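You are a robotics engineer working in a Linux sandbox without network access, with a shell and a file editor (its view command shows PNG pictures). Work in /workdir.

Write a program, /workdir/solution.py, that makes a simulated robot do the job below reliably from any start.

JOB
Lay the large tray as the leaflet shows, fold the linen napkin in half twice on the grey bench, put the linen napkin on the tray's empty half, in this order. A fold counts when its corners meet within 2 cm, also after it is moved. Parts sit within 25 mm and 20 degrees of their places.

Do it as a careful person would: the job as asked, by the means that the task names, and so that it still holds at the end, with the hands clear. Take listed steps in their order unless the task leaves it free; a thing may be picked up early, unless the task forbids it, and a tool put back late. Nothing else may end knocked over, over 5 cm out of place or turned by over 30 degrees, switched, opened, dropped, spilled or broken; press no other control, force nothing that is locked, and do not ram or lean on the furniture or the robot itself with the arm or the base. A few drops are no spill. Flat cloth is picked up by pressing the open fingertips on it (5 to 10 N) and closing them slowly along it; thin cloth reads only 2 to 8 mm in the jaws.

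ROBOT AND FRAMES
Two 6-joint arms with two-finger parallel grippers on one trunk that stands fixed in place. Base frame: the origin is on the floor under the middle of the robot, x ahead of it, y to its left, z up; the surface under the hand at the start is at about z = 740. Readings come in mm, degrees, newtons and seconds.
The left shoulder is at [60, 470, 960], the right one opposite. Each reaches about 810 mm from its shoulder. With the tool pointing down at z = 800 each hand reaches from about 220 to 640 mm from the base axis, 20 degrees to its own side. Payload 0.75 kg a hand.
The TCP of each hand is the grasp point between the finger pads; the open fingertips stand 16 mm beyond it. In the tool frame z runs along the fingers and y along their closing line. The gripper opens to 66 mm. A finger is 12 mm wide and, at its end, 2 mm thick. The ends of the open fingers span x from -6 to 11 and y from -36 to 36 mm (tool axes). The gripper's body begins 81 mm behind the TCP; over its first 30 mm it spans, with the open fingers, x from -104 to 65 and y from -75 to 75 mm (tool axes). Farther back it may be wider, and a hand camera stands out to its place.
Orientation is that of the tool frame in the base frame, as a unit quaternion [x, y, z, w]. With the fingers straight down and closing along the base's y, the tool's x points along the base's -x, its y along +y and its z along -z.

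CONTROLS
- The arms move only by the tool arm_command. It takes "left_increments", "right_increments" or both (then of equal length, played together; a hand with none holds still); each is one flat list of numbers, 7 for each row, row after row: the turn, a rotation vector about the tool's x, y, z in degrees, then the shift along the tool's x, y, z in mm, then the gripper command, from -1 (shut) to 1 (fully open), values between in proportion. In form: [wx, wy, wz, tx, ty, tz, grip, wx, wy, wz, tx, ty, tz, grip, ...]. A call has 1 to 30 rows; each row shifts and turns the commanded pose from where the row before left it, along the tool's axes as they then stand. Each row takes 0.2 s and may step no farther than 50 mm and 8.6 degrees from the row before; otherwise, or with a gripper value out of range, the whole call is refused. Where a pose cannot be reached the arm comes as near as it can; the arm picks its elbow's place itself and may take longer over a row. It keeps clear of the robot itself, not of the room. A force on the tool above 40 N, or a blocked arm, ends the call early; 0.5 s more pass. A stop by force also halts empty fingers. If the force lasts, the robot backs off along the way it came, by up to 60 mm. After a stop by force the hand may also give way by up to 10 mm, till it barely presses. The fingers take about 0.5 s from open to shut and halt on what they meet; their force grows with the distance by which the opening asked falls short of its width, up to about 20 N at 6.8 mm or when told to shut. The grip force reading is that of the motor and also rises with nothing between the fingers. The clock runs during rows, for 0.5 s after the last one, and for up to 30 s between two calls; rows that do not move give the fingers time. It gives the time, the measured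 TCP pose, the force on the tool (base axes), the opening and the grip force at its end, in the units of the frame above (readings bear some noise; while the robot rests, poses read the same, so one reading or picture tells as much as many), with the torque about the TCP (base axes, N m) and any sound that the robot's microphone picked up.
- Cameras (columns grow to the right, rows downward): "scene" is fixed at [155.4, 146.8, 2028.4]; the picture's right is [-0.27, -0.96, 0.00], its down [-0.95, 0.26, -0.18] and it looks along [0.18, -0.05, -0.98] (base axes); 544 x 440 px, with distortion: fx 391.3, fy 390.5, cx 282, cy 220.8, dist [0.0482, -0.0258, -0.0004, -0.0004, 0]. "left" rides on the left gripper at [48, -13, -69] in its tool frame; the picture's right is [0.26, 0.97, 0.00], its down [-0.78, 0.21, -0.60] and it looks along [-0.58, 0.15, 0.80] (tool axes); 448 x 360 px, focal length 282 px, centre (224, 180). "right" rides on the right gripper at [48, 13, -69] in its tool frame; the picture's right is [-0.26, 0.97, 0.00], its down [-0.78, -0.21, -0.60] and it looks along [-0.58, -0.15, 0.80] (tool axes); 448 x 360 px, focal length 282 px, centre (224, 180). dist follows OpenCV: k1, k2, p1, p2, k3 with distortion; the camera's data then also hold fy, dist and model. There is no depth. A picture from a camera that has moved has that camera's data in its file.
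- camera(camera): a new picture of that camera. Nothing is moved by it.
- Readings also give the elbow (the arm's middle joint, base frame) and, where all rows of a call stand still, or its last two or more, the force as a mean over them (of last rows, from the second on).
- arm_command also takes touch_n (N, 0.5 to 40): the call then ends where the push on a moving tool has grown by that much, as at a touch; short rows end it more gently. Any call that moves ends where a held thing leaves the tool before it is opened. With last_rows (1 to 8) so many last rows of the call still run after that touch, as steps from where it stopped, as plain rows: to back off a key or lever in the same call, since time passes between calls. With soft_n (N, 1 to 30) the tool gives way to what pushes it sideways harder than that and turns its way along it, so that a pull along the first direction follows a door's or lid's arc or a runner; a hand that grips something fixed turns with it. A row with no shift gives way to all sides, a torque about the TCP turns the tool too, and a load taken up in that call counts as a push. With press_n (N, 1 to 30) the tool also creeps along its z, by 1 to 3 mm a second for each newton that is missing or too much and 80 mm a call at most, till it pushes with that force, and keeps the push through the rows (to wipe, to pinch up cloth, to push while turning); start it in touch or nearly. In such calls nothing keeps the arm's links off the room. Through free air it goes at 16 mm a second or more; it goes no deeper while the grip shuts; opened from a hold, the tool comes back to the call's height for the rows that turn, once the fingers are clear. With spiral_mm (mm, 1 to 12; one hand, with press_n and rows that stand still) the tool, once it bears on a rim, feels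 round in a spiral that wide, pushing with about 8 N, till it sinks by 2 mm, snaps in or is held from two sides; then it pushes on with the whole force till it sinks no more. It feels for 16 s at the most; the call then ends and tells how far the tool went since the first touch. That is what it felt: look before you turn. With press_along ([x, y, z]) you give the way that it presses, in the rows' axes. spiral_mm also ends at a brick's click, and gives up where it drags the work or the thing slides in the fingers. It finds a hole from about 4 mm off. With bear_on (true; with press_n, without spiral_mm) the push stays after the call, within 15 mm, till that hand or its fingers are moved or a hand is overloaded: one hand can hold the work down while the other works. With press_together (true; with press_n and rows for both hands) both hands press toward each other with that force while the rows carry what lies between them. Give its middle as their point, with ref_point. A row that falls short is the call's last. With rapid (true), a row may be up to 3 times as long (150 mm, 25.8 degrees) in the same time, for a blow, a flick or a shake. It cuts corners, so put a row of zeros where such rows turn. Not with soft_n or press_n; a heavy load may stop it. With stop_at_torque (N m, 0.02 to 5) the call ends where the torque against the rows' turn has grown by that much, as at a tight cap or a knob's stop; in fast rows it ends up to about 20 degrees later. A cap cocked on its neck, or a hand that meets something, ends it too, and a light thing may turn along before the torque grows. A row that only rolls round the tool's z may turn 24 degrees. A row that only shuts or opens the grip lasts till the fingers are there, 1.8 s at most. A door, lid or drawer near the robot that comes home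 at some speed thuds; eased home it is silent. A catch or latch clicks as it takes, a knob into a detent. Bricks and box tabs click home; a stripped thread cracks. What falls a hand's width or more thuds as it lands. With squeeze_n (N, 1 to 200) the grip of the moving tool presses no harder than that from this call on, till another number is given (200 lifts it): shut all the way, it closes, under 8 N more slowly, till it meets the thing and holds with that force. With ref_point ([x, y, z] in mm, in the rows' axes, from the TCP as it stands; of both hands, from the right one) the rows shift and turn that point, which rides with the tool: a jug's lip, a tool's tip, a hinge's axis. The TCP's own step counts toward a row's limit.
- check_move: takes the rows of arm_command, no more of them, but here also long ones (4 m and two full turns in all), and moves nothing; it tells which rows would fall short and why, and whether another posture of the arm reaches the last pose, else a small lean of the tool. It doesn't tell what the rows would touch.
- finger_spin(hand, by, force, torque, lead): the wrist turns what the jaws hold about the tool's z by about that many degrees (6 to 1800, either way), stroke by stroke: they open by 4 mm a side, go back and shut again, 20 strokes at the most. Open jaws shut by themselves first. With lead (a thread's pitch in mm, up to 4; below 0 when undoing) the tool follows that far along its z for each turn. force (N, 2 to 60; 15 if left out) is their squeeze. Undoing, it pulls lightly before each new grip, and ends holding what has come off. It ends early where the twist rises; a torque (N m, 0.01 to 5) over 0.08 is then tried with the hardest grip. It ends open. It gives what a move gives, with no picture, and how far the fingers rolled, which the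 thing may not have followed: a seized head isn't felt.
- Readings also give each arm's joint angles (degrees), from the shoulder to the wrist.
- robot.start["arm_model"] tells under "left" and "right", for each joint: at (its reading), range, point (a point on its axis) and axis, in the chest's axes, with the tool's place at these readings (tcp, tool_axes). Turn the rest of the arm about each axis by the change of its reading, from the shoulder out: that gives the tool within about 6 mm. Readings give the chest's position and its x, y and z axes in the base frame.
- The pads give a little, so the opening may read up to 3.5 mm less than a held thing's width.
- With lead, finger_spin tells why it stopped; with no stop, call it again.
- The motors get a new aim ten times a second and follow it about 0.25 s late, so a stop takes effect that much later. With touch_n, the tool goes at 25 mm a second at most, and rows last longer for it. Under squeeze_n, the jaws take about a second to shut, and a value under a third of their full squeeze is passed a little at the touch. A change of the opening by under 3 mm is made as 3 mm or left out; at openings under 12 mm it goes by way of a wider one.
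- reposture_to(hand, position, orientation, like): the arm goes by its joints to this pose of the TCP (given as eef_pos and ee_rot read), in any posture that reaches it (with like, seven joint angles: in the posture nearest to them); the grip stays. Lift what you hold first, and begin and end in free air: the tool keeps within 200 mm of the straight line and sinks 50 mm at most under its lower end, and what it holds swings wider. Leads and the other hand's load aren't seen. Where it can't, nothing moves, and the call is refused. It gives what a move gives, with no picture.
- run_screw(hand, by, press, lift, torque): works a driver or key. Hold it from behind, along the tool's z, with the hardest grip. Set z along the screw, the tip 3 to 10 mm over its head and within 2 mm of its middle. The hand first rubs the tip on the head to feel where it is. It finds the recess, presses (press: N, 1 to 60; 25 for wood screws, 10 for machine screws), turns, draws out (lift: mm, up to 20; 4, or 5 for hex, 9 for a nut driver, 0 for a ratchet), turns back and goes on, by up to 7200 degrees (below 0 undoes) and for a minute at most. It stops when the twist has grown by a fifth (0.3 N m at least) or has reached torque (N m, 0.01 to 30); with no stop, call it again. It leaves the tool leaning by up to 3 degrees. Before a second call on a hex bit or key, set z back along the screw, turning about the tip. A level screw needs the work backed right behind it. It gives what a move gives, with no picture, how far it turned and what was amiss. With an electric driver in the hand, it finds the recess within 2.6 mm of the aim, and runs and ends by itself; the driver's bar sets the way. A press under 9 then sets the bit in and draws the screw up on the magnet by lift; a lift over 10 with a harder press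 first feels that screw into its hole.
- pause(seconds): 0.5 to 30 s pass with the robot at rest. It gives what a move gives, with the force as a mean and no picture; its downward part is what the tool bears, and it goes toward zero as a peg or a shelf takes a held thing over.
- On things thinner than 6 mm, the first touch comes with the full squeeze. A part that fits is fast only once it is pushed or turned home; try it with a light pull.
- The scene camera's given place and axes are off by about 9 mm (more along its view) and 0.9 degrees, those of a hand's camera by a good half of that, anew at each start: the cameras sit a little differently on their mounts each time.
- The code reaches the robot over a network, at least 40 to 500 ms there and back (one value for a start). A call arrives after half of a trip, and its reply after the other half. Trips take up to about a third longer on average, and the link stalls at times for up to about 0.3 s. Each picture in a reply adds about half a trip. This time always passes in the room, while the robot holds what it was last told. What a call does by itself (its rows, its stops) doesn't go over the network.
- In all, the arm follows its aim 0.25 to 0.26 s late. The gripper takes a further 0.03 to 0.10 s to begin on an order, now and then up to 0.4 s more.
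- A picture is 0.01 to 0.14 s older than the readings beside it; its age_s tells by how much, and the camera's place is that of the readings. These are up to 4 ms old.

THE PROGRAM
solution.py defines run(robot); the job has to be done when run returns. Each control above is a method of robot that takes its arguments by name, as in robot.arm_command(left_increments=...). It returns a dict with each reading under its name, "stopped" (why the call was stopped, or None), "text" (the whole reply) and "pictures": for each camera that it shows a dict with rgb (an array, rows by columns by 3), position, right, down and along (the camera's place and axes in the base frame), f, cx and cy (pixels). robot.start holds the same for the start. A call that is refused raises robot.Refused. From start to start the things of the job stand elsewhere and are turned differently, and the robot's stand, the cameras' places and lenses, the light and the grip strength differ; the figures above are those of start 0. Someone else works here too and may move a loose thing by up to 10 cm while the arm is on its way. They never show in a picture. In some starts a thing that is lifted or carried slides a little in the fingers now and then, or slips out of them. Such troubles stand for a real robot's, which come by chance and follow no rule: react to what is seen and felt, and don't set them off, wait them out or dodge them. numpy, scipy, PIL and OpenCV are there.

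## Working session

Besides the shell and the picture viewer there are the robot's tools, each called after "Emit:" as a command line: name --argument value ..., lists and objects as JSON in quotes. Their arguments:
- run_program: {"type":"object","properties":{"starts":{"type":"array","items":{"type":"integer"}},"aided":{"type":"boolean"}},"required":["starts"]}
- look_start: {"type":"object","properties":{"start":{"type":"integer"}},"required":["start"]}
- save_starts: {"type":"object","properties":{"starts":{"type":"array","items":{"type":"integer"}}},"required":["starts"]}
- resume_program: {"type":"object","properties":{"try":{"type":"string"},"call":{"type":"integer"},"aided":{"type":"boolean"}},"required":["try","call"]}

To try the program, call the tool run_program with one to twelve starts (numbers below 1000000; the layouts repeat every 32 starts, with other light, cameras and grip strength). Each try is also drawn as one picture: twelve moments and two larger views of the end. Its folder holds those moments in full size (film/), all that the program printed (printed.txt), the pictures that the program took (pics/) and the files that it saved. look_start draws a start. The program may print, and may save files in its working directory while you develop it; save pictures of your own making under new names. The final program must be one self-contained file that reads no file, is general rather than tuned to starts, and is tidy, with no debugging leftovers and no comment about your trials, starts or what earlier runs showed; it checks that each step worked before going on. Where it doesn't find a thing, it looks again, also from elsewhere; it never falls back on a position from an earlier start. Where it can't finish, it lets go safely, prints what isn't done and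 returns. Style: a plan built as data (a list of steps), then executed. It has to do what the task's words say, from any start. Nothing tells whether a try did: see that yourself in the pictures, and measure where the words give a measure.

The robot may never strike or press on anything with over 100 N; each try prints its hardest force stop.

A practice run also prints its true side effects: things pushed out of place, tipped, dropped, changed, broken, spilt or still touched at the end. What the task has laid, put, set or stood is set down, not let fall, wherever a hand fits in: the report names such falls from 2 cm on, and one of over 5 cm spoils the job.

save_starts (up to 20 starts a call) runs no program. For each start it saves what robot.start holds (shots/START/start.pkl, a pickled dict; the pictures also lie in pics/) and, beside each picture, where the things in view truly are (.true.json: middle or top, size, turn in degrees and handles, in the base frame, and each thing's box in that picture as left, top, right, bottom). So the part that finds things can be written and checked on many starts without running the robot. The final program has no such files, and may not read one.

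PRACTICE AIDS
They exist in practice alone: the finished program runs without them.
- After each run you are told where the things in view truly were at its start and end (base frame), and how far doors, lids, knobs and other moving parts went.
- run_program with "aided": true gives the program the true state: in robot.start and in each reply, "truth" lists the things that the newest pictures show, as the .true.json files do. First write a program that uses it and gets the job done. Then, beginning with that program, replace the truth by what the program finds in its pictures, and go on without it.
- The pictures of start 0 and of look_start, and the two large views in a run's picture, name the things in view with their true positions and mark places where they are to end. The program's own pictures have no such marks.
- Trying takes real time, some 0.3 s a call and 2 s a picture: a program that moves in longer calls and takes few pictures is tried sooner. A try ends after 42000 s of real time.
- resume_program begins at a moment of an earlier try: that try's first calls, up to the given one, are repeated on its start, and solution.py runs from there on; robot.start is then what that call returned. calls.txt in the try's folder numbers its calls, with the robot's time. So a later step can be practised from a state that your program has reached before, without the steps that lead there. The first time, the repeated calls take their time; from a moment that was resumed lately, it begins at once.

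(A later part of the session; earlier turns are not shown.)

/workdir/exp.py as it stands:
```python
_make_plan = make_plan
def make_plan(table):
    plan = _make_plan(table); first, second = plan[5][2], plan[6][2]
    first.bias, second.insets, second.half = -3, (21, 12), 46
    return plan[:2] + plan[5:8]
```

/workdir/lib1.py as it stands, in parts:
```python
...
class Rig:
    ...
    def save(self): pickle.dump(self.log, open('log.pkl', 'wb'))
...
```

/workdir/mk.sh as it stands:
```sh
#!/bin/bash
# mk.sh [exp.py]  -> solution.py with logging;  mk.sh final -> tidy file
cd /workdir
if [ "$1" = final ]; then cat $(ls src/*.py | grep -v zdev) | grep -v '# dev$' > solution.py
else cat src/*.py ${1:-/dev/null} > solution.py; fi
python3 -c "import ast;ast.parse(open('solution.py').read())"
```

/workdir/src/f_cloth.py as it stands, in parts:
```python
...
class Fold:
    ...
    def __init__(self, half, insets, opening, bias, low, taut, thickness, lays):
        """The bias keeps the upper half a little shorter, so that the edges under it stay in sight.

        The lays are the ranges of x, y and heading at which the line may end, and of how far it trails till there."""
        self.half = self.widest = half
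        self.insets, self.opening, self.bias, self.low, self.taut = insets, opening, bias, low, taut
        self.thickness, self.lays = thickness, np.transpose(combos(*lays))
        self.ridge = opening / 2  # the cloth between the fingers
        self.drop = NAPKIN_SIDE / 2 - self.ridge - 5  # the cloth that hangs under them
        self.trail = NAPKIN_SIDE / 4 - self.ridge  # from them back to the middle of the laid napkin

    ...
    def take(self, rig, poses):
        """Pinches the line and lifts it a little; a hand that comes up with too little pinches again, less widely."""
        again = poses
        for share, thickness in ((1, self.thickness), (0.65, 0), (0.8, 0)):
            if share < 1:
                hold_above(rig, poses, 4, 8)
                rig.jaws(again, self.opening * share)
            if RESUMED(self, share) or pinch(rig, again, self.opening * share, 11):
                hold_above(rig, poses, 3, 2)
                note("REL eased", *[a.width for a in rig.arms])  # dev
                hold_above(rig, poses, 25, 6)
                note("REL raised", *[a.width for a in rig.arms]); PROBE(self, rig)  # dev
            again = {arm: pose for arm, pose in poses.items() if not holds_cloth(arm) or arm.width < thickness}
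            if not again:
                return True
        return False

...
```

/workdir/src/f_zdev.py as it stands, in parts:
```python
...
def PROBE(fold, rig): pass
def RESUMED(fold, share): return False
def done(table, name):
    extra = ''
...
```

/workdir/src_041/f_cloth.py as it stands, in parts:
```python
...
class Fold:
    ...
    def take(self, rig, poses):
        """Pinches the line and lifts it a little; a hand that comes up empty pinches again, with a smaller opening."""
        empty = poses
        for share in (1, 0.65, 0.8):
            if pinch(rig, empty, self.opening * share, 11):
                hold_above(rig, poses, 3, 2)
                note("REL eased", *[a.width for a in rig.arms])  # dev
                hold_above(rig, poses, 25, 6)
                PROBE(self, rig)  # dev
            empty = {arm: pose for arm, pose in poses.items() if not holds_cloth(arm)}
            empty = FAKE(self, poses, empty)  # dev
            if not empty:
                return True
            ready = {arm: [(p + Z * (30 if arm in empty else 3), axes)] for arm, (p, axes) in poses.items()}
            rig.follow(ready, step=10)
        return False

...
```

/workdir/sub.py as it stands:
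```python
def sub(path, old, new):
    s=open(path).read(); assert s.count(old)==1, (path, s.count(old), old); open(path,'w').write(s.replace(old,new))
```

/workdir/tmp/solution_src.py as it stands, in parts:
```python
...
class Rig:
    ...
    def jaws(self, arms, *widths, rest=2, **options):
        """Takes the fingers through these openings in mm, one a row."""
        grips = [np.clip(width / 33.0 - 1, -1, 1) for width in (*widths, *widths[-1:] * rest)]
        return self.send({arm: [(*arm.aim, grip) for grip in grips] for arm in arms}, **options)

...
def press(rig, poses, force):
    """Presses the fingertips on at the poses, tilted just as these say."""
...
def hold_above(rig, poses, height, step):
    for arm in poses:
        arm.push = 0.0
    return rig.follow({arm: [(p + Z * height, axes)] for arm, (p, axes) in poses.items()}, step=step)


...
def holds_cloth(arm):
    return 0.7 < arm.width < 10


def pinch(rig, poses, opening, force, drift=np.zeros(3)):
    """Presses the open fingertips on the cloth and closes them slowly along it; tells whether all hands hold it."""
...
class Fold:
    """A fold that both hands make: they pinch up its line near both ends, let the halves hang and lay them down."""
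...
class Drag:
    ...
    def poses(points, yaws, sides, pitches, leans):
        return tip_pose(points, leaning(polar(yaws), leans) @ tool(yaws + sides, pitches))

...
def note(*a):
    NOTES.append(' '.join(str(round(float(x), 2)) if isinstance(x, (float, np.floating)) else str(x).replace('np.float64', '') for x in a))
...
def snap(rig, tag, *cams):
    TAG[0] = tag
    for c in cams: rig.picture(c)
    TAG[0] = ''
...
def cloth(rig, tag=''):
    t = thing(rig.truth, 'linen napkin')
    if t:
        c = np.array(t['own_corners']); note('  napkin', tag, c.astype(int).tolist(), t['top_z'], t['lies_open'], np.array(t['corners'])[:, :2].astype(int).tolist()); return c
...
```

View /workdir/tmp/a.png

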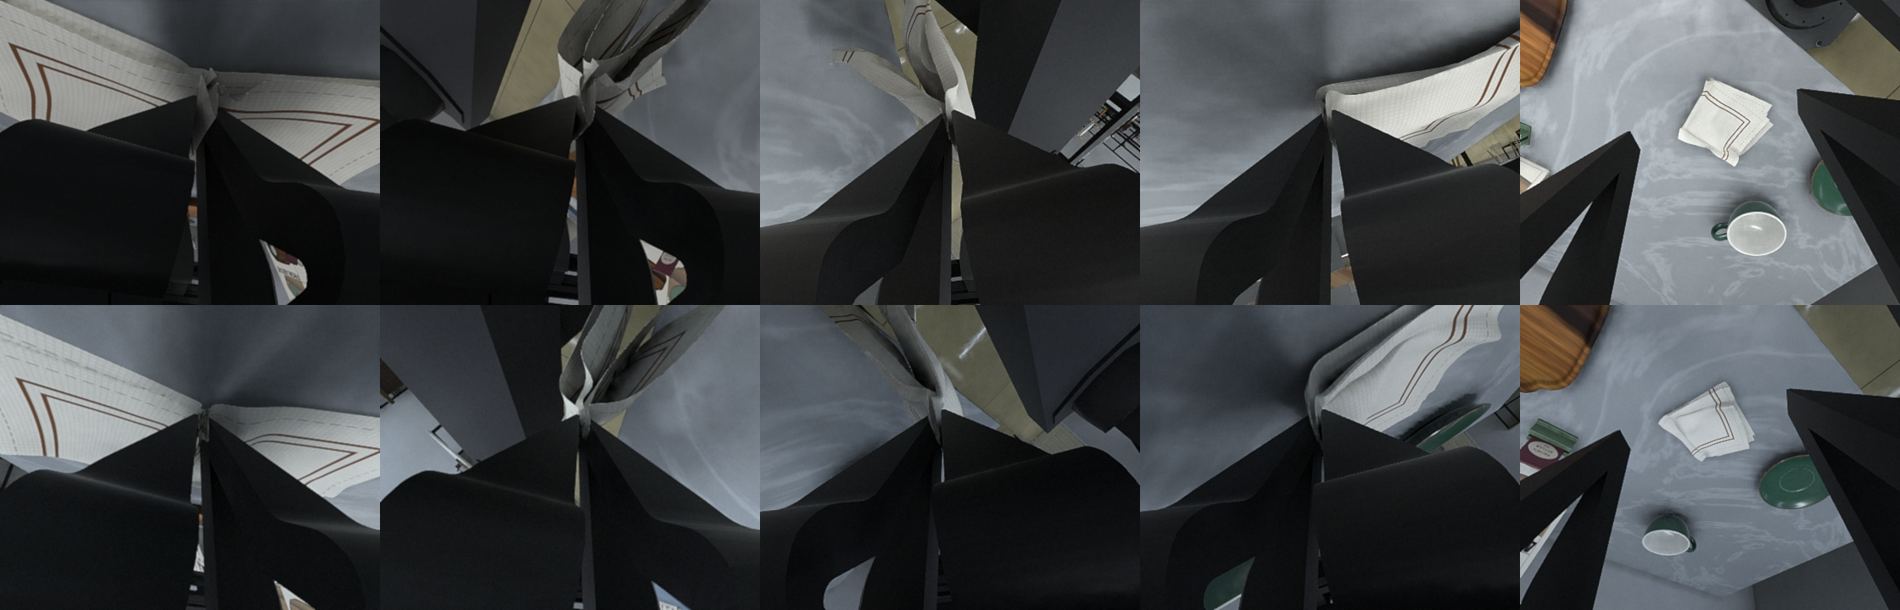

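```bash
cd /workdir && cat t58.py; python3 t58.py 039 040 041 046 2>&1 | cut -c1-200
```

```text
# per F2: widths at pinch/eased/up/laid and layer offsets
from dv import *
import re
def own(l):
    t=thing(l['truth'],'linen napkin'); return None if not t else A(t['own_corners'])[:,:2]
def nums(s): return [float(x) for x in re.findall(r'-?\d+\.?\d*',s)]
def rows(run):
  for r in last(run):
    s=r.split('start')[1]
    if not glob.glob(r+'/log.pkl'): continue
    L=pickle.load(open(r+'/log.pkl','rb')); N=open(r+'/notes.txt').read().split('\n')
    laid=[i for i,l in enumerate(L) if l['tag']=='laid']
    pos={int(l.split()[1]):k for k,l in enumerate(N) if l.startswith('pic ')}
    if len(laid)<2: continue
    for f,i in enumerate(laid[:2]):
        before=N[:pos[i]]; plan=nums([l for l in before if l.startswith('plan fold')][-1])
        mid,ang,end,eang=A(plan[:2]),plan[3],A(plan[4:6]),plan[7]
        p=max(k for k in range(i) if L[k]['tag']=='pinch'); cp=next(own(L[k]) for k in (p,p-1) if own(L[k]) is not None)
        j=next((k for k in range(i+1,len(L)) if L[k]['tag'].startswith('locate nap') and own(L[k]) is not None),None)
        if j is None: break
        c=own(L[j])
        n0,n1=polar(ang-90)[:2],polar(eang-90)[:2]; way=np.sign((end-c.mean(0))@n1); ahead=n1*way; left=polar(eang)[:2]
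        top=((cp-mid)@n0*way<0); B=np.c_[-ahead,left]
        if f==0:
            upper=top; w1=way; lr=(cp-mid)@polar(ang)[:2]>0
            d=[(c[top&m].mean(0)-c[~top&m].mean(0))@B for m in (lr,~lr)]
        else:
            pts=A([c[m].mean(0)@B for m in (~top&upper,~top&~upper,top&~upper,top&upper)]); pts-=pts[3]
            pin=[l for l in before if l.startswith('REL pinch')][-2:]; w=[nums(l.split(' w ')[1])[0] for l in pin]
            g=lambda k:(nums([l for l in before if l.startswith('REL '+k)][-1]) if any(l.startswith('REL '+k) for l in before) else [0,0])
            tips=[l for l in N[pos[i]:] if l.startswith('RESULT tips')]
            yield dict(s=s,run=run,w1=w1,f1=d,pts=pts,w=w,eased=g('eased'),up=g('up'),spread=np.linalg.norm(c[:,None]-c,axis=2).max(),seen=(nums(tips[0]) or [0])[0] if tips else -1,ang=ang,eang=eang,half=plan[-1],var=next(l for l in N if l.startswith('VARIANT'))[8:],zs=[nums(l)[4] for l in pin],lv=[nums(l)[1] for l in pin])
if __name__=='__main__':
  for run in sys.argv[1:]:
    for r in rows(run):
        print(r['s'],f"w{r['w1']:+.0f} F1 {r['f1'][0][0]:3.0f} {r['f1'][1][0]:3.0f} | w {r['w']} {r['eased']} {r['up']} z{r['zs']} | bo,bi,ti rel to:",' '.join(f"[{a:3.0f},{b:3.0f}]" for a,b in r['pts'][:3]),f"= {r['spread']:.0f} seen {r['seen']:.0f}",r['var'] if r['var']!='{}' else '')
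192 w-1 F1  -3  -4 | w [1.8, 3.1] [0, 0] [1.8, 2.1] z[2.6, 2.2] | bo,bi,ti rel to: [  4,  3] [ 15, -3] [ -1,  3] = 17 seen 16 {'opening': 60}
193 w-1 F1  -9  -7 | w [3.6, 4.3] [0, 0] [1.8, 2.2] z[1.9, 2.2] | bo,bi,ti rel to: [-12, 23] [ 10, 15] [  1,  9] = 26 seen 26 {'opening': 60}
194 w+1 F1  -2  -4 | w [2.0, 2.0] [0, 0] [2.0, 2.0] z[1.9, 2.9] | bo,bi,ti rel to: [ -5,  4] [ -5,  3] [  7,  1] = 12 seen 4 {'opening': 60}
195 w+1 F1   9   6 | w [2.0, 2.2] [0, 0] [2.0, 2.2] z[2.2, 2.4] | bo,bi,ti rel to: [ -4,  4] [ -2,-10] [  1, -5] = 14 seen 13 {'opening': 60}
196 w-1 F1  -5  -7 | w [1.9, 4.6] [0, 0] [1.9, 2.2] z[1.9, 2.7] | bo,bi,ti rel to: [  2,  7] [ 15,  0] [  0,  7] = 17 seen 18 {'opening': 60}
197 w+1 F1   7  -2 | w [2.0, 2.0] [0, 0] [1.7, 2.0] z[3.2, 2.6] | bo,bi,ti rel to: [ -2, -1] [ -5, -8] [ -0,  2] = 11 seen 4 {'opening': 56}
199 w-1 F1  -2  -2 | w [4.9, 4.2] [0, 0] [1.9, 2.1] z[2.2, 2.4] | bo,bi,ti rel to: [-13, -1] [  4,-19] [  4,  5] = 24 seen 4 {'opening': 60}
201 w+1 F1  -7  -8 | w [4.2, 3.0] [0, 0] [1.7, 2.1] z[2.5, 1.7] | bo,bi,ti rel to: [  0, -3] [ -5,-42] [ 21, -8] = 43 seen 17 {'opening': 60}
202 w-1 F1   2   0 | w [2.0, 2.2] [0, 0] [2.0, 2.2] z[2.0, 2.4] | bo,bi,ti rel to: [  0, -2] [  2, -6] [  4, -5] = 6 seen 10 {'opening': 56}
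203 w+1 F1  -2 -11 | w [1.8, 2.2] [0, 0] [1.8, 2.2] z[2.5, 2.4] | bo,bi,ti rel to: [  0, 13] [  6, 11] [ -6, 15] = 16 seen 16 {'opening': 56}
206 w-1 F1  -3  -0 | w [3.5, 2.1] [0, 0] [1.8, 2.1] z[2.2, 2.2] | bo,bi,ti rel to: [-12,  9] [  8, -5] [ -9,  8] = 24 seen 26 {'opening': 56}
207 w+1 F1   7  -5 | w [3.1, 2.2] [0, 0] [1.6, 1.9] z[2.0, 2.7] | bo,bi,ti rel to: [  8,  1] [ 17,-46] [ 16, -9] = 49 seen 16 {'opening': 56}
224 w-1 F1   1 -11 | w [1.9, 1.9] [1.9, 1.9] [1.9, 1.9] z[2.1, 3.5] | bo,bi,ti rel to: [ -4,-12] [  0, -9] [  7,  0] = 16 seen 4 
225 w-1 F1  -8  -7 | w [2.0, 2.2] [2.0, 2.2] [2.0, 2.0] z[1.9, 2.4] | bo,bi,ti rel to: [ -9, 15] [  9,  6] [ -4, 11] = 20 seen 23 
226 w+1 F1  -2  -4 | w [2.0, 2.0] [2.0, 2.0] [2.0, 2.0] z[2.0, 2.8] | bo,bi,ti rel to: [ -5,  5] [ -6,  3] [  8,  0] = 14 seen 6 
227 w+1 F1  -1  -0 | w [1.9, 2.2] [1.9, 1.9] [1.9, 1.9] z[2.1, 1.6] | bo,bi,ti rel to: [-16, 16] [ -2,  1] [  3,  1] = 25 seen 28 
228 w-1 F1  -3  -1 | w [5.4, 6.2] [1.9, 2.2] [1.9, 2.2] z[2.0, 3.2] | bo,bi,ti rel to: [ -3,  4] [  5, -8] [ -2,  5] = 15 seen 17 
229 w+1 F1   4   6 | w [1.9, 1.9] [1.9, 1.9] [1.9, 1.9] z[2.6, 2.1] | bo,bi,ti rel to: [ -7,  2] [-12, -3] [  8, -6] = 20 seen 12 
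231 w-1 F1   0   0 | w [2.1, 2.1] [2.1, 2.1] [1.9, 2.1] z[2.2, 2.0] | bo,bi,ti rel to: [-20, 18] [-10,  3] [  3, -1] = 31 seen 32 
233 w+1 F1  18   7 | w [2.0, 5.2] [2.0, 2.2] [1.8, 2.2] z[2.0, 2.9] | bo,bi,ti rel to: [ -3,  6] [ 25,-31] [ -3, -8] = 46 seen 9 
235 w+1 F1   2   1 | w [2.2, 2.2] [2.0, 2.2] [2.0, 2.2] z[2.5, 2.1] | bo,bi,ti rel to: [  3,  0] [  3, -8] [  1,  2] = 10 seen 4 
237 w-1 F1  -5  -4 | w [2.0, 2.0] [2.0, 2.0] [2.0, 2.0] z[2.8, 2.7] | bo,bi,ti rel to: [  4,  2] [ 12, -1] [  4,  3] = 12 seen 12 
238 w-1 F1  -2  -2 | w [1.9, 2.2] [1.9, 2.2] [1.9, 2.2] z[3.0, 2.0] | bo,bi,ti rel to: [  1, -8] [  9,-21] [  1,  2] = 25 seen 28 
239 w+1 F1  12  -1 | w [1.9, 1.9] [1.9, 1.9] [1.9, 1.9] z[2.0, 2.5] | bo,bi,ti rel to: [ -7,  6] [  9,-18] [  4, -1] = 29 seen 30 
256 w+1 F1  -6  -3 | w [1.9, 5.4] [1.9, 2.2] [1.9, 2.2] z[2.5, 2.4] | bo,bi,ti rel to: [  1,  0] [  2, -5] [  0,  7] = 12 seen 8 
257 w+1 F1  -2  -4 | w [2.0, 2.2] [2.0, 2.2] [2.0, 2.0] z[1.3, 3.3] | bo,bi,ti rel to: [ -5,  7] [  5, -4] [  6,  6] = 15 seen 7 
258 w+1 F1   6  -2 | w [1.9, 2.1] [1.9, 2.1] [1.9, 2.1] z[2.2, 2.7] | bo,bi,ti rel to: [ -7,  5] [ -2,-10] [  3,  1] = 16 seen 13 
259 w+1 F1   4   7 | w [1.9, 2.2] [1.9, 1.9] [1.9, 1.9] z[2.2, 1.7] | bo,bi,ti rel to: [ -1,  1] [  4,-11] [  8, -9] = 14 seen 17 
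260 w-1 F1   4   2 | w [2.0, 2.2] [2.0, 2.1] [2.0, 2.1] z[2.6, 2.3] | bo,bi,ti rel to: [  0,  7] [  2, -1] [ -2, -2] = 9 seen 6 
261 w+1 F1   9  -2 | w [4.0, 2.1] [1.8, 2.1] [1.8, 2.1] z[2.7, 2.6] | bo,bi,ti rel to: [ -2,  3] [ 17,-26] [ 28,-27] = 42 seen 6 
262 w-1 F1   0  -8 | w [2.0, 2.2] [1.9, 2.1] [2.0, 2.1] z[2.5, 2.3] | bo,bi,ti rel to: [ -2,  4] [  4,  3] [  1,  2] = 6 seen 4 
263 w-1 F1 -11  -9 | w [1.9, 2.2] [1.9, 1.9] [1.9, 2.2] z[2.0, 2.6] | bo,bi,ti rel to: [ -7,  8] [  3, 10] [ -1, 12] = 12 seen 12 
264 w+1 F1   1   1 | w [2.1, 2.1] [2.1, 2.1] [2.1, 2.1] z[2.9, 4.7] | bo,bi,ti rel to: [ -1,-16] [  3,-22] [  2, -1] = 22 seen 4 
265 w+1 F1   7  -1 | w [1.9, 2.1] [1.9, 2.1] [1.9, 2.1] z[2.1, 2.8] | bo,bi,ti rel to: [  0,  8] [ -4,  2] [  1,  2] = 8 seen 5 
266 w+1 F1   7   0 | w [1.9, 2.1] [1.9, 2.0] [1.9, 2.0] z[2.2, 2.4] | bo,bi,ti rel to: [ -1,  1] [  1, -7] [ -9,  4] = 15 seen 12 
267 w+1 F1   4   1 | w [6.5, 2.3] [1.9, 2.3] [1.9, 2.3] z[2.4, 1.7] | bo,bi,ti rel to: [ -1,  0] [ -2, -9] [  0,  3] = 12 seen 6 
288 w-1 F1  -6 -13 | w [2.0, 6.8] [2.0, 2.4] [2.0, 2.4] z[2.3, 2.7] | bo,bi,ti rel to: [ -2,  1] [  5,  8] [  1,  7] = 10 seen 10 
289 w-1 F1  20  11 | w [2.1, 2.1] [2.1, 2.1] [2.1, 2.1] z[2.3, 2.2] | bo,bi,ti rel to: [  1,  5] [  7,-14] [  8,-20] = 26 seen 22 
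290 w+1 F1  -6 -13 | w [1.9, 2.3] [1.9, 2.2] [1.9, 2.2] z[2.2, 2.5] | bo,bi,ti rel to: [ -1,  7] [ 13, -4] [  5, 12] = 18 seen 21 
291 w+1 F1  27   4 | w [6.2, 2.2] [1.9, 2.2] [1.9, 2.2] z[2.3, 2.2] | bo,bi,ti rel to: [ -2, -0] [ -2,-28] [ -2, -4] = 28 seen 4 
292 w-1 F1   7   9 | w [1.9, 2.3] [1.9, 2.3] [1.9, 2.3] z[1.9, 2.1] | bo,bi,ti rel to: [-13, 15] [  3, -6] [  2, -8] = 27 seen 29 
293 w+1 F1  -3  -4 | w [2.0, 2.3] [2.0, 2.3] [1.7, 2.3] z[2.9, 3.0] | bo,bi,ti rel to: [ -3,  6] [  4, -1] [  2,  7] = 10 seen 10 
294 w-1 F1   4   1 | w [6.3, 2.2] [1.9, 2.2] [1.9, 2.2] z[2.6, 1.9] | bo,bi,ti rel to: [ -2,  0] [  6, -7] [  6, -5] = 11 seen 10 
295 w-1 F1   1  -2 | w [1.8, 8.6] [1.8, 2.3] [1.6, 2.3] z[1.5, 2.8] | bo,bi,ti rel to: [ -1,  7] [ 41,-34] [ 38,-27] = 58 seen 8 
296 w-1 F1   4   6 | w [1.8, 3.6] [1.8, 2.0] [1.8, 2.0] z[2.8, 2.5] | bo,bi,ti rel to: [  3,  1] [  9, -9] [  5, -7] = 13 seen 23 
297 w+1 F1   9  11 | w [1.9, 1.9] [1.9, 1.9] [1.8, 1.9] z[1.6, 1.9] | bo,bi,ti rel to: [ -1, -3] [ -6,-13] [  5,-11] = 14 seen 15 
298 w-1 F1  16  -0 | w [2.1, 2.1] [2.1, 2.1] [2.1, 2.1] z[2.5, 3.1] | bo,bi,ti rel to: [  4, -3] [  6,-11] [  7,-11] = 13 seen 14 
299 w+1 F1   6  -4 | w [6.1, 5.3] [1.9, 2.3] [1.9, 2.3] z[2.7, 2.1] | bo,bi,ti rel to: [ -2,  8] [ 13,-13] [  2,  3] = 26 seen 29 
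```

```bash
cd /workdir && cat src/a_base.py
```

```text
"""Lays the coffee tray as the leaflet shows, folds the napkin in half twice and puts it on the tray's empty half.

Lengths are in mm, angles in degrees. A pose is a pair (position, axes) in the base frame, whose axes are the columns
of a rotation matrix. The job itself is the list of steps in make_plan, at the end of this file.
"""

import copy

import cv2
import numpy as np
from scipy import ndimage
from scipy.optimize import least_squares
from scipy.spatial.distance import pdist
from scipy.spatial.transform import Rotation

X, Y, Z = np.eye(3)
BENCH_Z = 740.0
NAPKIN_SIDE = 280.0
TIP = 16.0  # from the grasp point to the fingertips
FRICTION = np.array([0.15, 0.9, 0.42, 0.15, 0.2, 0.12])  # degrees by which each joint trails its aim
STIFFNESS = np.array([2.5, 3.4, 4.8, 2.0, 3.0, 2.0])  # N m for each degree
ENOUGH = 9.0  # the ease beyond which a pose gets no better


class Trouble(Exception):
    """A step cannot go on as planned."""


# Geometry

def vec(*values):
    return np.array(values, float)


def unit(v):
    return v / np.linalg.norm(v, axis=-1, keepdims=True)


def spin(axis, degrees):
    """Rotation matrices about a unit axis; both may be arrays."""
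    cross = np.cross(np.eye(3), axis[..., None, :])
    angle = np.radians(degrees)[..., None, None]
    return np.eye(3) + np.sin(angle) * cross + (1 - np.cos(angle)) * (cross @ cross)


def turn(rotation_vector):
    return Rotation.from_rotvec(np.radians(rotation_vector)).as_matrix()


def turn_of(matrix):
    return np.degrees(Rotation.from_matrix(matrix).as_rotvec())


def heading(v):
    return np.degrees(np.arctan2(v[..., 1], v[..., 0]))


def polar(degrees):
    a = np.radians(degrees)
    return np.stack([np.cos(a), np.sin(a), np.zeros_like(a)], -1)


def wrap(degrees, period=360.0):
    return (degrees + period / 2) % period - period / 2


def at_height(point, z):
    return point * (X + Y) + Z * z


def gap(a, b):
    """Distance as seen from above."""
    return np.linalg.norm((a - b)[..., :2], axis=-1)


def tool(yaw, pitch=0.0, roll=0.0):
    """Fingers down, swung by pitch toward the heading yaw, then rolled about themselves."""
    return spin(Z, yaw) @ spin(Y, 180 - pitch) @ spin(Z, roll)


def combos(*ranges):
    """Every combination of the values, as one flat array for each range."""
    return [v.ravel() for v in np.meshgrid(*[np.array(r, float) for r in ranges], indexing="ij")]


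def row_count(start, end, step, swing):
    shift, angle = np.linalg.norm(end[0] - start[0]), np.linalg.norm(turn_of(start[1].T @ end[1]))
    return int(np.ceil(max(shift / step, angle / swing, 1)))


def between(start, end, count):
    """Evenly spaced poses after the start, up to the end."""
    whole = turn_of(start[1].T @ end[1])
    return [(start[0] + (end[0] - start[0]) * t, start[1] @ turn(whole * t)) for t in np.arange(1, count + 1) / count]


class View:
    """A picture together with its camera's lens and place."""

    def __init__(self, picture):
        self.rgb = np.asarray(picture["rgb"], np.float32)
        self.origin = np.array(picture["position"], float)
        u, _, vt = np.linalg.svd(np.column_stack([picture["right"], picture["down"], picture["along"]]))
        self.axes = u @ vt
        self.lens = np.array([[picture["f"], 0, picture["cx"] - 0.5],
                              [0, picture.get("fy", picture["f"]), picture["cy"] - 0.5], [0, 0, 1.0]])
        self.distortion = np.array(picture.get("dist", np.zeros(5)), float)
        self.colours = colours(self.rgb)

    def placed(self, origin, axes):
        view = copy.copy(self)
        view.origin, view.axes = origin, axes
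        return view

    def shifted(self, change):
        return self.placed(self.origin + change[:3], turn(change[3:6]) @ self.axes)

    def project(self, points):
        q = (points - self.origin) @ self.axes
        depth = np.maximum(q[..., 2], 1.0)
        x, y = q[..., 0] / depth, q[..., 1] / depth
        k1, k2, p1, p2, k3 = self.distortion
        r = np.minimum(x * x + y * y, 1.5)
        scale = 1 + r * (k1 + r * (k2 + r * k3))
        u = x * scale + 2 * p1 * x * y + p2 * (r + 2 * x * x)
        v = y * scale + 2 * p2 * x * y + p1 * (r + 2 * y * y)
        return np.stack([u, v], -1) * self.lens.diagonal()[:2] + self.lens[:2, 2]

    def rays(self, pixels):
        pixels = np.asarray(pixels, float)
        flat = cv2.undistortPoints(pixels.reshape(-1, 1, 2), self.lens, self.distortion).reshape(pixels.shape)
        return np.concatenate([flat, np.ones(pixels.shape[:-1] + (1,))], -1) @ self.axes.T

    def onto(self, pixels, z):
        rays = self.rays(pixels)
        return self.origin + rays * ((z - self.origin[2]) / rays[..., 2:])


def sample(image, pixels):
    """The image's values at the pixels; NaN outside of it."""
    flat = np.clip(pixels, -9999, 9999).astype(np.float32).reshape(-1, 1, 2)
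    values = [cv2.remap(image.astype(np.float32), part, None, cv2.INTER_LINEAR, borderValue=(np.nan,) * 3)
              for part in np.array_split(flat, len(flat) // 30000 + 1)]
    return np.concatenate(values).reshape(pixels.shape[:-1] + image.shape[2:])


class Block:
    """An upright box with rounded corners that the hands keep away from."""

    def __init__(self, centre, yaw, size, top, radius=0.0, hollow=False):
        self.centre, self.axes, self.top, self.radius = centre, spin(Z, yaw), top, radius
        self.half, self.hollow = np.array(size) / 2 - radius, hollow

    def beside(self, points):
        """Distance as seen from above; below 0 inside."""
        dx, dy = points[..., 0] - self.centre[0], points[..., 1] - self.centre[1]
        u, v = (np.abs(dx * self.axes[0, k] + dy * self.axes[1, k]) - self.half[k] for k in (0, 1))
        return np.sqrt(np.maximum(u, 0) ** 2 + np.maximum(v, 0) ** 2) + np.minimum(np.maximum(u, v), 0) - self.radius

    def distance(self, points):
        return np.maximum(self.beside(points), points[..., 2] - self.top)


PLATFORM = Block(vec(-115, 0, 0), 0, (600, 1300), 842)


def hull(position, axes, opening=66.0):
    """Points on the outside of a hand: both fingers first, then the body, the camera and the wrist."""
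    fingers = [(x * (1 + back / 50), side * (opening / 2 + 3 + min(back / 2, 40)), TIP - back)
               for back in (0, 20, 45, 70) for x in (-6, 11) for side in (-1, 1)]
    rail = [(x, y, z) for x in (-30, 30) for y in (-75, -40, 0, 40, 75) for z in (-81, -115)]
    cameras = [(x, y, z) for x, front in ((65, -62), (-65, -81), (-104, -81))
               for y in (-30, 0, 30) for z in (front, -140)]
    wrist = [(x, y, -200) for x in (-45, 45) for y in (-45, 45)]
    return position[..., None, :] + np.array(fingers + rail + cameras + wrist) @ np.swapaxes(axes, -1, -2)


def clearance(position, axes, blocks, opening=66.0):
    """How near a hand at these poses comes to the blocks; the fingers may reach the bench and into hollow blocks."""
    points = hull(position, axes, opening)
    middle, lowest = points.mean(-2), points[..., 2].min(-1)
    gaps = np.array(points[..., 16:, 2].min(-1) - BENCH_Z)
    for block in (PLATFORM, *blocks):
        near = (block.beside(middle) < 200) & (lowest < block.top + 40)
        gaps[near] = np.minimum(gaps[near], block.distance(points[near][:, 16 * block.hollow:]).min(-1))
    return gaps


def ease(arm, position, axes, blocks, opening=66.0):
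    """How comfortably poses are reached, in degrees of slack or halves of millimetres of spare room."""
    return np.minimum(arm.slack(position, axes), clearance(position, axes, blocks, opening) / 2)


# The robot

class Arm:
    """One arm: its kinematics, its calibration, what it was told and what it reads."""

    def __init__(self, name, start):
        self.name = name
        self.side = 1.0 if name == "left" else -1.0
        model = start["arm_model"][name]
        points = np.array(model["point"])
        self.shoulder = points[1] + start["chest position"]
        upper = points[3] - points[1]
        self.upper = np.linalg.norm(upper)
        self.forearm = np.linalg.norm(points[5] - points[3])
        self.hand = np.linalg.norm(model["tcp"] - points[5])
        self.bend = np.degrees(np.arctan2(upper @ np.cross(model["axis"][1], Z), upper[2])) - model["at"][1]
        self.limits = np.delete(model["range"], 2, axis=0)
        self.errors, self.lean, self.push = np.zeros(12), np.zeros(6), 0.0
        self.read(start)
        self.aim, self.grip = self.reading, 1.0
        camera = View(start["pictures"][name])
        self.mount = self.reading[1].T @ (camera.origin - self.reading[0]), self.reading[1].T @ camera.axes

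    def read(self, reply):
        name = self.name
        self.reading = vec(*reply[name + "_eef_pos"]), Rotation.from_quat(reply[name + "_ee_rot"]).as_matrix()
        self.angles = np.delete(reply[name + "_joint angles"], 2)
        self.width, self.grip_force = reply[name + "_width"], reply[name + "_finger_force"]
        self.force = np.array(reply.get(name + "_mean force", reply[name + "_contact_force"]))  # dev

    def pose_at(self, q):
        """The tool's position and axes at these joint angles."""
        q = np.moveaxis(q, -1, 0)
        swing = spin(Z, -self.side * q[0])
        upper, forearm = swing @ spin(Y, q[1] + self.bend), swing @ spin(Y, q[1] + q[2])
        axes = forearm @ spin(Z, -self.side * q[3]) @ spin(Y, q[4]) @ spin(Z, -self.side * q[5])
        wrist = self.shoulder + upper[..., 2] * self.upper + forearm[..., 2] * self.forearm
        return wrist + axes[..., 2] * self.hand, axes

    def joints(self, position, axes):
        """Joint angles for tool poses; too far away, those of the arm stretched out toward them."""
        wrist = position - self.hand * axes[..., 2] - self.shoulder
        span, swing = np.linalg.norm(wrist, axis=-1), heading(wrist)
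        lean = np.degrees(np.arccos(wrist[..., 2] / span))

        def corner(near, far):
            return np.degrees(np.arccos(np.clip((near ** 2 + span ** 2 - far ** 2) / (2 * near * span), -1, 1)))
        up, fore = lean - corner(self.upper, self.forearm), lean + corner(self.forearm, self.upper)
        m = np.swapaxes(spin(Z, swing) @ spin(Y, fore), -1, -2) @ axes
        pitch = np.degrees(np.arccos(np.clip(m[..., 2, 2], -1, 1)))
        roll = heading(m[..., 2, :] * vec(-1, 1, 0))
        return np.stack([-self.side * swing, up - self.bend, fore - up + self.bend,
                         -self.side * heading(m[..., 2]), pitch, -self.side * roll], -1)

    def slack(self, position, axes):
        """Degrees left to the nearest joint limit or singular posture at these poses; below 0 out of reach."""
        q = self.joints(position, axes) - self.errors[:6]
        singular = np.stack([(q[..., 2] - self.bend - 12) / 2, q[..., 4] - 8, 120 - abs(q[..., 3])], -1)
        return np.concatenate([q - self.limits[:, 0], self.limits[:, 1] - q, singular], -1).min(-1)

    def corrected(self, pose, q, offsets):
        """The pose to which the joint offsets move a pose that is read at the angles q."""
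        p0, axes0 = self.pose_at(q)
        p1, axes1 = self.pose_at(q + offsets)
        return pose[0] + p1 - p0, axes1 @ axes0.T @ pose[1]

    @property
    def pose(self):
        """Where the tool really is."""
        return self.corrected(self.reading, self.angles, self.errors[:6])

    def aim_for(self, q):
        """The aim that brings the joints to rest at the readings q, against their friction, pushing down as set."""
        levers = (self.pose_at(q)[0] - self.pose_at(q + np.eye(6))[0])[:, 2] / np.radians(1000)
        return self.pose_at(q + self.lean * FRICTION + self.push * levers / STIFFNESS)

    def aims_along(self, poses):
        """The present aim, then those that take the tool through the poses."""
        aims, before = [self.aim], self.joints(*self.reading)
        for pose in poses:
            q = self.joints(*pose) - self.errors[:6]
            self.lean = np.clip(self.lean + wrap(q - before) / 0.15, -1, 1)
            aims.append(self.aim_for(q))
            before = q
        return aims

    def settle(self):
        """Reckons the present aim from where the arm has come to rest."""
        self.aim = self.aim_for(self.joints(*self.reading))

    def mounted(self, view, errors):
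        """The view of the hand's camera in the tool frame."""
        return view.placed(self.mount[0] + errors[6:9], turn(errors[9:12]) @ self.mount[1])

    def calibrated(self, view, q, errors):
        """The view of the hand's camera, put where it really was."""
        axes = view.axes @ self.mount[1].T
        position, axes = self.corrected((view.origin - axes @ self.mount[0], axes), q, errors[:6])
        view = self.mounted(view, errors)
        return view.placed(position + axes @ view.origin, axes @ view.axes)


class Rig:
    """Both arms and the cameras, driven in calibrated base coordinates."""

    def __init__(self, robot):
        self.robot = robot
        self.left, self.right = Arm("left", robot.start), Arm("right", robot.start)
        self.arms = self.left, self.right
        self.scene_error = np.zeros(6)
        self.reply = robot.start  # dev

    def other(self, arm):
        return self.left if arm is self.right else self.right

    def send(self, rows, **options):
        """Plays rows of (position, axes, grip) as the arms' aims; returns why it stopped, if it did."""
        for first in range(0, len(next(iter(rows.values()))), 30):
            increments = {}
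            for arm, poses in rows.items():
                numbers = []
                for position, axes, grip in poses[first:first + 30]:
                    numbers += [*turn_of(arm.aim[1].T @ axes), *(arm.aim[1].T @ (position - arm.aim[0])), grip]
                    arm.aim, arm.grip = (position, axes), grip
                increments[arm.name + "_increments"] = [round(float(n), 5) for n in numbers]
            reply = self.robot.arm_command(**increments, **options)
            self.reply = reply  # dev
            for arm in self.arms:
                arm.read(reply)
            stopped = reply["stopped"] or next((key for key in reply if "out of reach" in key), None)
            if stopped:
                for arm in rows:
                    arm.aim = arm.reading
                return stopped
        return None

    def follow(self, paths, step=30.0, swing=6.0, rest=1, touching=False, **options):
        """Moves the arms together through their lists of (position, axes), at most step mm and swing degrees a row."""
        poses = {arm: [arm.pose] for arm in paths}
        for k in range(len(next(iter(paths.values())))):
            legs = {arm: (poses[arm][-1], path[k]) for arm, path in paths.items()}
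            count = max(row_count(*leg, step, swing) for leg in legs.values())
            for arm, leg in legs.items():
                poses[arm] += between(*leg, count)
        aims = {arm: arm.aims_along(poses[arm][1:]) for arm in paths}
        rows = {arm: [] for arm in paths}
        for k in range(1, len(next(iter(aims.values())))):
            count = max(row_count(aims[arm][k - 1], aims[arm][k], 48, 8.3) for arm in paths)
            for arm in paths:
                rows[arm] += [(*pose, arm.grip) for pose in between(aims[arm][k - 1], aims[arm][k], count)]
        stopped = self.send({arm: rows[arm] + rows[arm][-1:] * rest for arm in paths}, **options)
        if rest and not touching:
            for arm in paths:
                arm.settle()
        return stopped

    def move(self, arm, position, axes=None, **options):
        return self.follow({arm: [(position, arm.pose[1] if axes is None else axes)]}, **options)

    def travel(self, goals, blocks=(), rest=1):
        """Swings the hands through free air to these poses, arching over what is in the way."""
        t = np.linspace(0, 1, 13)[1:, None]
        arches = np.sqrt(4 * t * (1 - t)) * vec(0, -1, 0, 0, 0, 0) * vec(0, 6, 12, 20, 30)[:, None, None]
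        paths = {}
        for arm, goal in goals.items():
            start, end = arm.joints(*arm.pose), arm.joints(*goal)
            positions, axes = arm.pose_at(start + (end - start) * t + arches)
            room = np.minimum(clearance(positions, axes, blocks), positions[..., 2] - BENCH_Z - TIP)[:, :-1].min(1)
            best = np.argmax(np.minimum(room, 35) - np.arange(len(room)))
            paths[arm] = list(zip(positions[best], axes[best]))
        return self.follow(paths, step=45.0, swing=8.0, rest=rest)

    def jaws(self, arms, *widths, rest=2, **options):
        """Takes the fingers through these openings in mm, one a row."""
        grips = [np.clip(width / 33.0 - 1, -1, 1) for width in (*widths, *widths[-1:] * rest)]
        return self.send({arm: [(*arm.aim, grip) for grip in grips] for arm in arms}, **options)

    def picture(self, name):
        return View(self.robot.camera(camera=name)["pictures"][name])

    def look(self, arm=None):
        """A new calibrated view from a hand's camera, or from the scene camera."""
        if arm is None:
            return self.picture("scene").shifted(self.scene_error)
        return arm.calibrated(self.picture(arm.name), arm.angles, arm.errors)
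```

```bash
cd /workdir && cp expres.py expres_base.py && cat > expB.py <<'E'

LIFT=True
def take(self, rig, poses):
    again = poses
    for attempt, thickness in enumerate((self.thickness, 0, 0)):
        if attempt:
            hold_above(rig, poses, 5, 8)
            press(rig, again, 11)
            rig.jaws(again, *np.arange(4, self.opening + 1, 4))
            snap(rig, "spread", "left"); cloth(rig, "spread")
        if attempt == 0 or pinch(rig, again, self.opening, 11):
            hold_above(rig, poses, 3, 2)
            note("REL eased", *[a.width for a in rig.arms])  # dev
            hold_above(rig, poses, 25, 6)
            note("REL raised", *[a.width for a in rig.arms])
        again = {arm: pose for arm, pose in poses.items() if not holds_cloth(arm) or arm.width < thickness}
        if not again:
            return True
    return False
Fold.take=take
E
cat expres_base.py expB.py > expres.py && ./mk.sh expres.py
```

```text
(no output)
```

Emit:
resume_program --try "046_start295" --call 73 --aided true

```text
start 295: the program ran to its end; ended at 226 s after 29 calls; force stops 0; side effects: none; picture: runs/051_start295/film.png
truly, at the start (base frame, mm): green saucer middle [338.0, 184.0, 751.0], turned -86.0 degrees; green cup middle [524.0, 92.0, 771.0], turned -37.0 degrees; sugar sachet middle [629.0, -354.0, 781.0], turned -80.0 degrees; linen napkin middle [450.0, -150.0, 740.0], its own corners [[305.0, -15.0, 740.0], [315.0, -295.0, 740.0], [595.0, -285.0, 740.0], [585.0, -5.0, 740.0]], 100% lying open; grey bench top [610.0, -250.0, 740.0], turned -90.0 degrees; tray's empty half top [440.0, -432.0, 748.0], turned -90.0 degrees; large wooden tray middle [440.0, -515.0, 748.0], turned -90.0 degrees; sugar holder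 middle [629.0, -354.0, 752.0], turned -80.0 degrees; leaflet middle [781.0, -471.0, 873.0], turned -86.0 degrees
truly, at the end (base frame, mm): green saucer middle [338.0, 184.0, 751.0], turned -86.0 degrees; green cup middle [524.0, 92.0, 771.0], turned -37.0 degrees; sugar sachet middle [629.0, -354.0, 781.0], turned -80.0 degrees; linen napkin middle [421.0, -41.0, 747.0], its own corners [[369.0, 28.0, 751.0], [367.0, 27.0, 751.0], [388.0, 40.0, 749.0], [376.0, 28.0, 750.0]], 17% lying open; grey bench top [610.0, -250.0, 740.0], turned -90.0 degrees; tray's empty half top [440.0, -432.0, 748.0], turned -90.0 degrees; large wooden tray middle [440.0, -515.0, 748.0], turned -90.0 degrees
```

Emit:
resume_program --try "039_start207" --call 72 --aided true

```text
start 207: the program ran to its end; ended at 224 s after 29 calls; force stops 0; side effects: none; picture: runs/052_start207/film.png
truly, at the start (base frame, mm): green saucer middle [417.0, 281.0, 751.0], turned 174.0 degrees; green cup middle [701.0, 188.0, 771.0], turned 86.0 degrees; sugar sachet middle [622.0, -116.0, 781.0], turned -87.0 degrees; linen napkin middle [450.0, 50.0, 740.0], its own corners [[305.0, 185.0, 740.0], [315.0, -95.0, 740.0], [595.0, -85.0, 740.0], [585.0, 195.0, 740.0]], 100% lying open; grey bench top [610.0, -50.0, 740.0], turned -90.0 degrees; tray's empty half top [440.0, -232.0, 748.0], turned -90.0 degrees; brass finial middle [400.0, -1040.0, 775.0], turned -90.0 degrees; brass finial middle [450.0, -1040.0, 775.0], turned -90.0 degrees; dark post middle [450.0, -1090.0, 830.0], turned -90.0 degrees
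truly, at the end (base frame, mm): green saucer middle [417.0, 281.0, 751.0], turned 174.0 degrees; green cup middle [701.0, 188.0, 771.0], turned 86.0 degrees; sugar sachet middle [622.0, -116.0, 781.0], turned -87.0 degrees; linen napkin middle [442.0, 67.0, 746.0], its own corners [[419.0, 155.0, 740.0], [439.0, 148.0, 757.0], [426.0, 152.0, 750.0], [403.0, 143.0, 749.0]], 19% lying open; grey bench top [610.0, -50.0, 740.0], turned -90.0 degrees; tray's empty half top [440.0, -232.0, 748.0], turned -90.0 degrees; large wooden tray middle [440.0, -315.0, 748.0], turned -90.0 degrees
```

```bash
cd /workdir; for r in 051_start295 052_start207; do echo == $r; grep -v '^pic' runs/$r/notes.txt | cut -c1-200; done; python3 - <<'E'
from PIL import Image
import glob
ims=[]
for r in ['051_start295','052_start207']:
    f=sorted(glob.glob(f'runs/{r}/pics/*.png'))
    f=[x for x in f if 'scene' not in x]
    ims+=[Image.open(x).convert('RGB').resize((448,360)) for x in [f[0],f[1],f[2],f[-1]]]
W=Image.new('RGB',(448*4,360*2))
for i,m in enumerate(ims): W.paste(m,(448*(i%4),360*(i//4)))
W.save('tmp/a.png')
E
```

```text
== 051_start295
VARIANT {}
REL eased 1.8 2.3
REL raised 1.6 2.3
tilts [-0.16]
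  napkin spread [[294, -20, 740], [538, -33, 746], [536, -32, 747], [293, -27, 741]] 763.0 0.33 [[294, -20], [319, -141], [513, -137], [536, -32]]
above [ 1.5 -0.8  5.9]
tilts [0.16]
REL pinch l level -0.2 -0.1 shift 0.7 0.9 z 1.7 F 17 w 5.8 None
  napkin pinch [[330, 6, 740], [507, -1, 740], [505, 0, 741], [331, 2, 741]] 764.0 0.29 [[315, -117], [514, -112], [507, -1], [330, 6]]
REL eased 2.2 2.3
REL raised 2.2 2.3
REL up 2.2 2.3 None
REL laid 2.2 2.3 None
  napkin laid [[333, -4, 752], [331, -6, 752], [350, 13, 744], [337, -5, 751]] 771.0 0.16 [[333, -4], [350, -121], [446, -109], [418, 5]]
lean changed left 2 -4.0 [0.6 4.4]
lean changed left 2 -4.0 [1.1 4.1]
lean changed left 2 -8.0 [-0.7  6.1]
see napkin 0.69 [417.9 -32.1 740. ] -10.0
corners [[466.2, 11.3], [363.3, 48.8], [349.7, -82.6], [465.2, -102.1]] [16 17 18 20]
ERR napkin [-9.9  9.9  0. ] 
  napkin seen [[369, 28, 751], [367, 27, 751], [388, 40, 749], [376, 28, 750]] 772.0 0.17 [[357, -89], [467, -98], [462, 9], [367, 27]]
RESULT fold the napkin in half again 221.6 25
== 052_start207
VARIANT {}
REL eased 1.6 2.2
REL raised 1.6 2.2
tilts [-0.13]
  napkin spread [[507, 146, 741], [276, 106, 742], [276, 111, 741], [506, 139, 740]] 772.0 0.34 [[276, 111], [310, -6], [509, 27], [507, 146]]
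above [ 0.7 -1.2  5.8]
tilts [-0.23]
REL pinch l level 0.2 -0.1 shift 0.4 1.9 z 1.9 F 15 w 1.9 None
  napkin pinch [[472, 170, 741], [326, 148, 756], [317, 150, 740], [480, 159, 740]] 772.0 0.3 [[317, 150], [297, 27], [509, 58], [472, 170]]
REL eased 1.9 2.2
REL raised 1.9 2.2
REL up 1.9 1.9 None
REL laid 1.9 1.9 None
  napkin laid [[420, 155, 740], [442, 150, 748], [425, 154, 743], [403, 143, 744]] 774.0 0.17 [[360, 60], [457, 6], [488, 111], [420, 155]]
lean changed left 2 -4.0 [2.3 6.4]
see napkin 0.72 [445.6  83.9 740. ] -22.81
corners [[509.6, 103.9], [418.1, 184.8], [364.2, 51.4], [474.4, 2.5]] [15 16 20 11]
ERR napkin [-0.4 18.7  0. ] 
  napkin seen [[419, 155, 740], [439, 148, 757], [426, 152, 750], [403, 143, 749]] 768.0 0.19 [[365, 49], [473, 0], [510, 89], [419, 155]]
RESULT fold the napkin in half again 219.0 37
```

View /workdir/tmp/a.png

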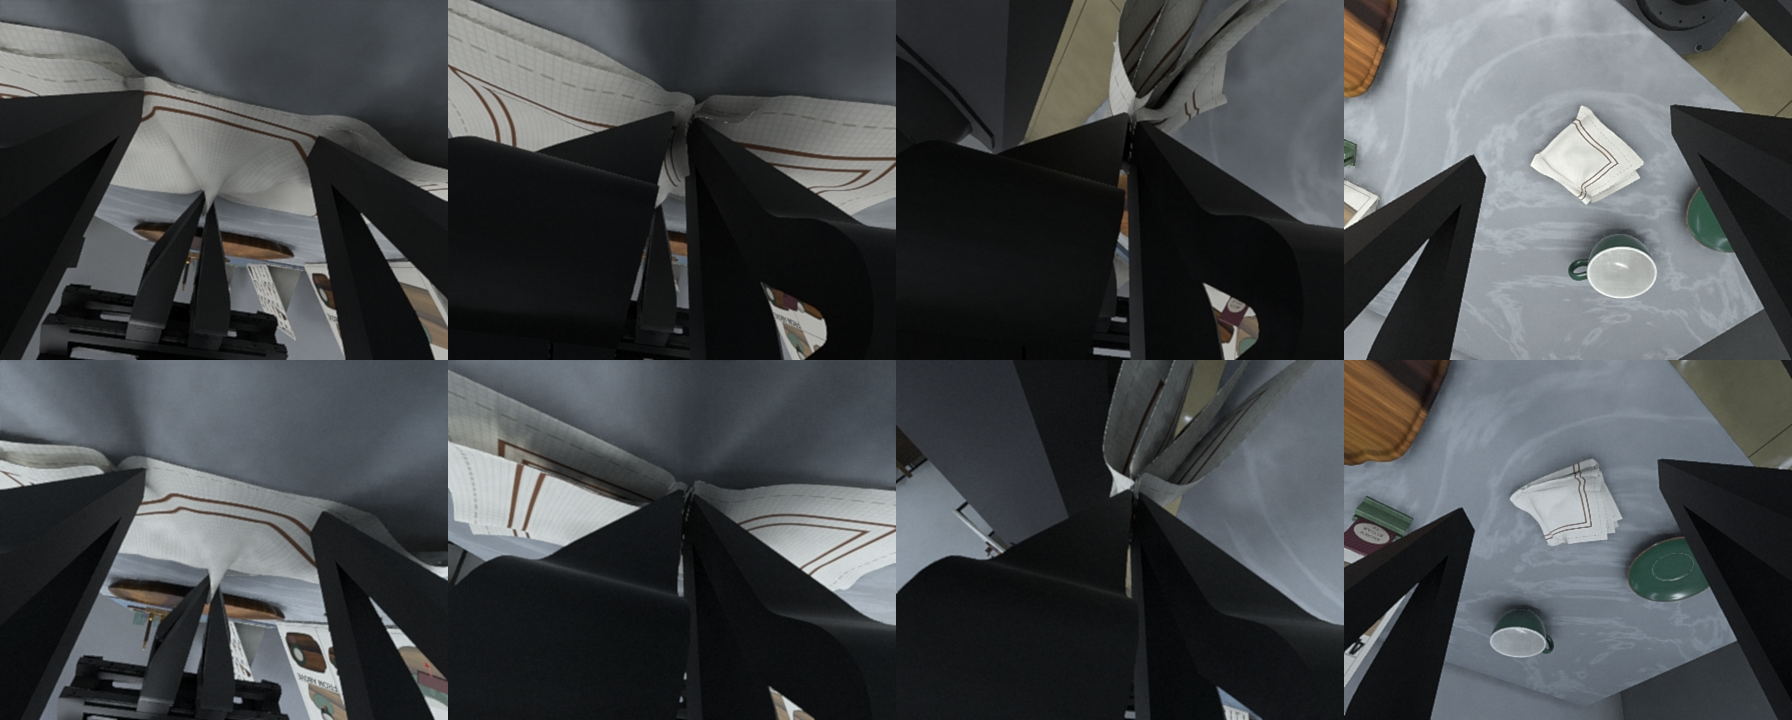

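```bash
cd /workdir && cat sub.py && python3 - <<'E'
from sub import sub
sub('src/f_cloth.py','if RESUMED(self, share) or pinch(rig','if pinch(rig')
sub('src/f_cloth.py','''        """The bias keeps the upper half a little shorter, so that the edges under it stay in sight.

        The lays are the ranges of x, y and heading at which the line may end, and of how far it trails till there."""''',
'''        """The hands pinch at most half from the line's middle, and the insets from the napkin's right and left edge.

        The bias keeps the upper half a little shorter, so that the edges under it stay in sight.
        Jaws that read less than the thickness have missed a layer.
        The lays are the ranges of x, y and heading at which the line may end, and of how far it trails till there."""''')
sub('src/f_zdev.py','def RESUMED(fold, share): return False\n','')
E
grep -n "waist" src/*.py | head; grep -n "def spot" -A6 src/*.py; for r in runs/041_start*; do grep -h 'RESULT carry' $r/notes.txt; done
```

```text
def sub(path, old, new):
    s=open(path).read(); assert s.count(old)==1, (path, s.count(old), old); open(path,'w').write(s.replace(old,new))
src/c_things.py:254:        self.waist = np.median(np.where(trace.good[:, None], rim, points).reshape(4, 20, 3)[::2, 7:13], axis=1)
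src/f_cloth.py:163:        left, right = (table.napkin.waist - corners[:2].mean(0)) @ polar(self.angle) + vec(-1, 1) * self.insets
src/c_things.py:96:    def spot(self, right, back):
src/c_things.py-97-        """A point on the tray's floor, given from its middle."""
src/c_things.py-98-        return self.centre + spin(Z, self.yaw) @ vec(back, -right, self.floor)
src/c_things.py-99-
src/c_things.py-100-
src/c_things.py-101-class Saucer(Thing):
src/c_things.py-102-    name, size, height, rounding, well = "saucer", (153, 153), 21, 76, 7
--
src/d_table.py:89:    def spots(self, thing, view, around, reach):
src/d_table.py-90-        """Whether the view shows where the thing is, if not yet all about it."""
src/d_table.py-91-        before = thing.centre
src/d_table.py-92-        self.see(thing, view, around, reach)
src/d_table.py-93-        return thing.centre is not before
src/d_table.py-94-
src/d_table.py-95-    def leads(self, thing, overview=None):
RESULT carry [-6.3 -4.5  0. ] -10.27
RESULT carry [-7.4  0.2  0. ] -10.99
RESULT carry [-15.3 -11.1   0. ] -9.68
RESULT carry [-22.1 -27.6   0. ] 6.99
RESULT carry [-13.1   0.6   0. ] -2.74
RESULT carry [-6.3  6.8  0. ] -18.64
RESULT carry [-15.7 -16.7   0. ] 15.01
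RESULT carry [-7.7 -4.8  0. ] -1.65
RESULT carry [-14.4 -11.8   0. ] -5.44
RESULT carry [-11.8  -7.4   0. ] 7.53
RESULT carry [-10.   -5.3   0. ] -10.76
RESULT carry [-21.4 -22.3   0. ] -3.05
```

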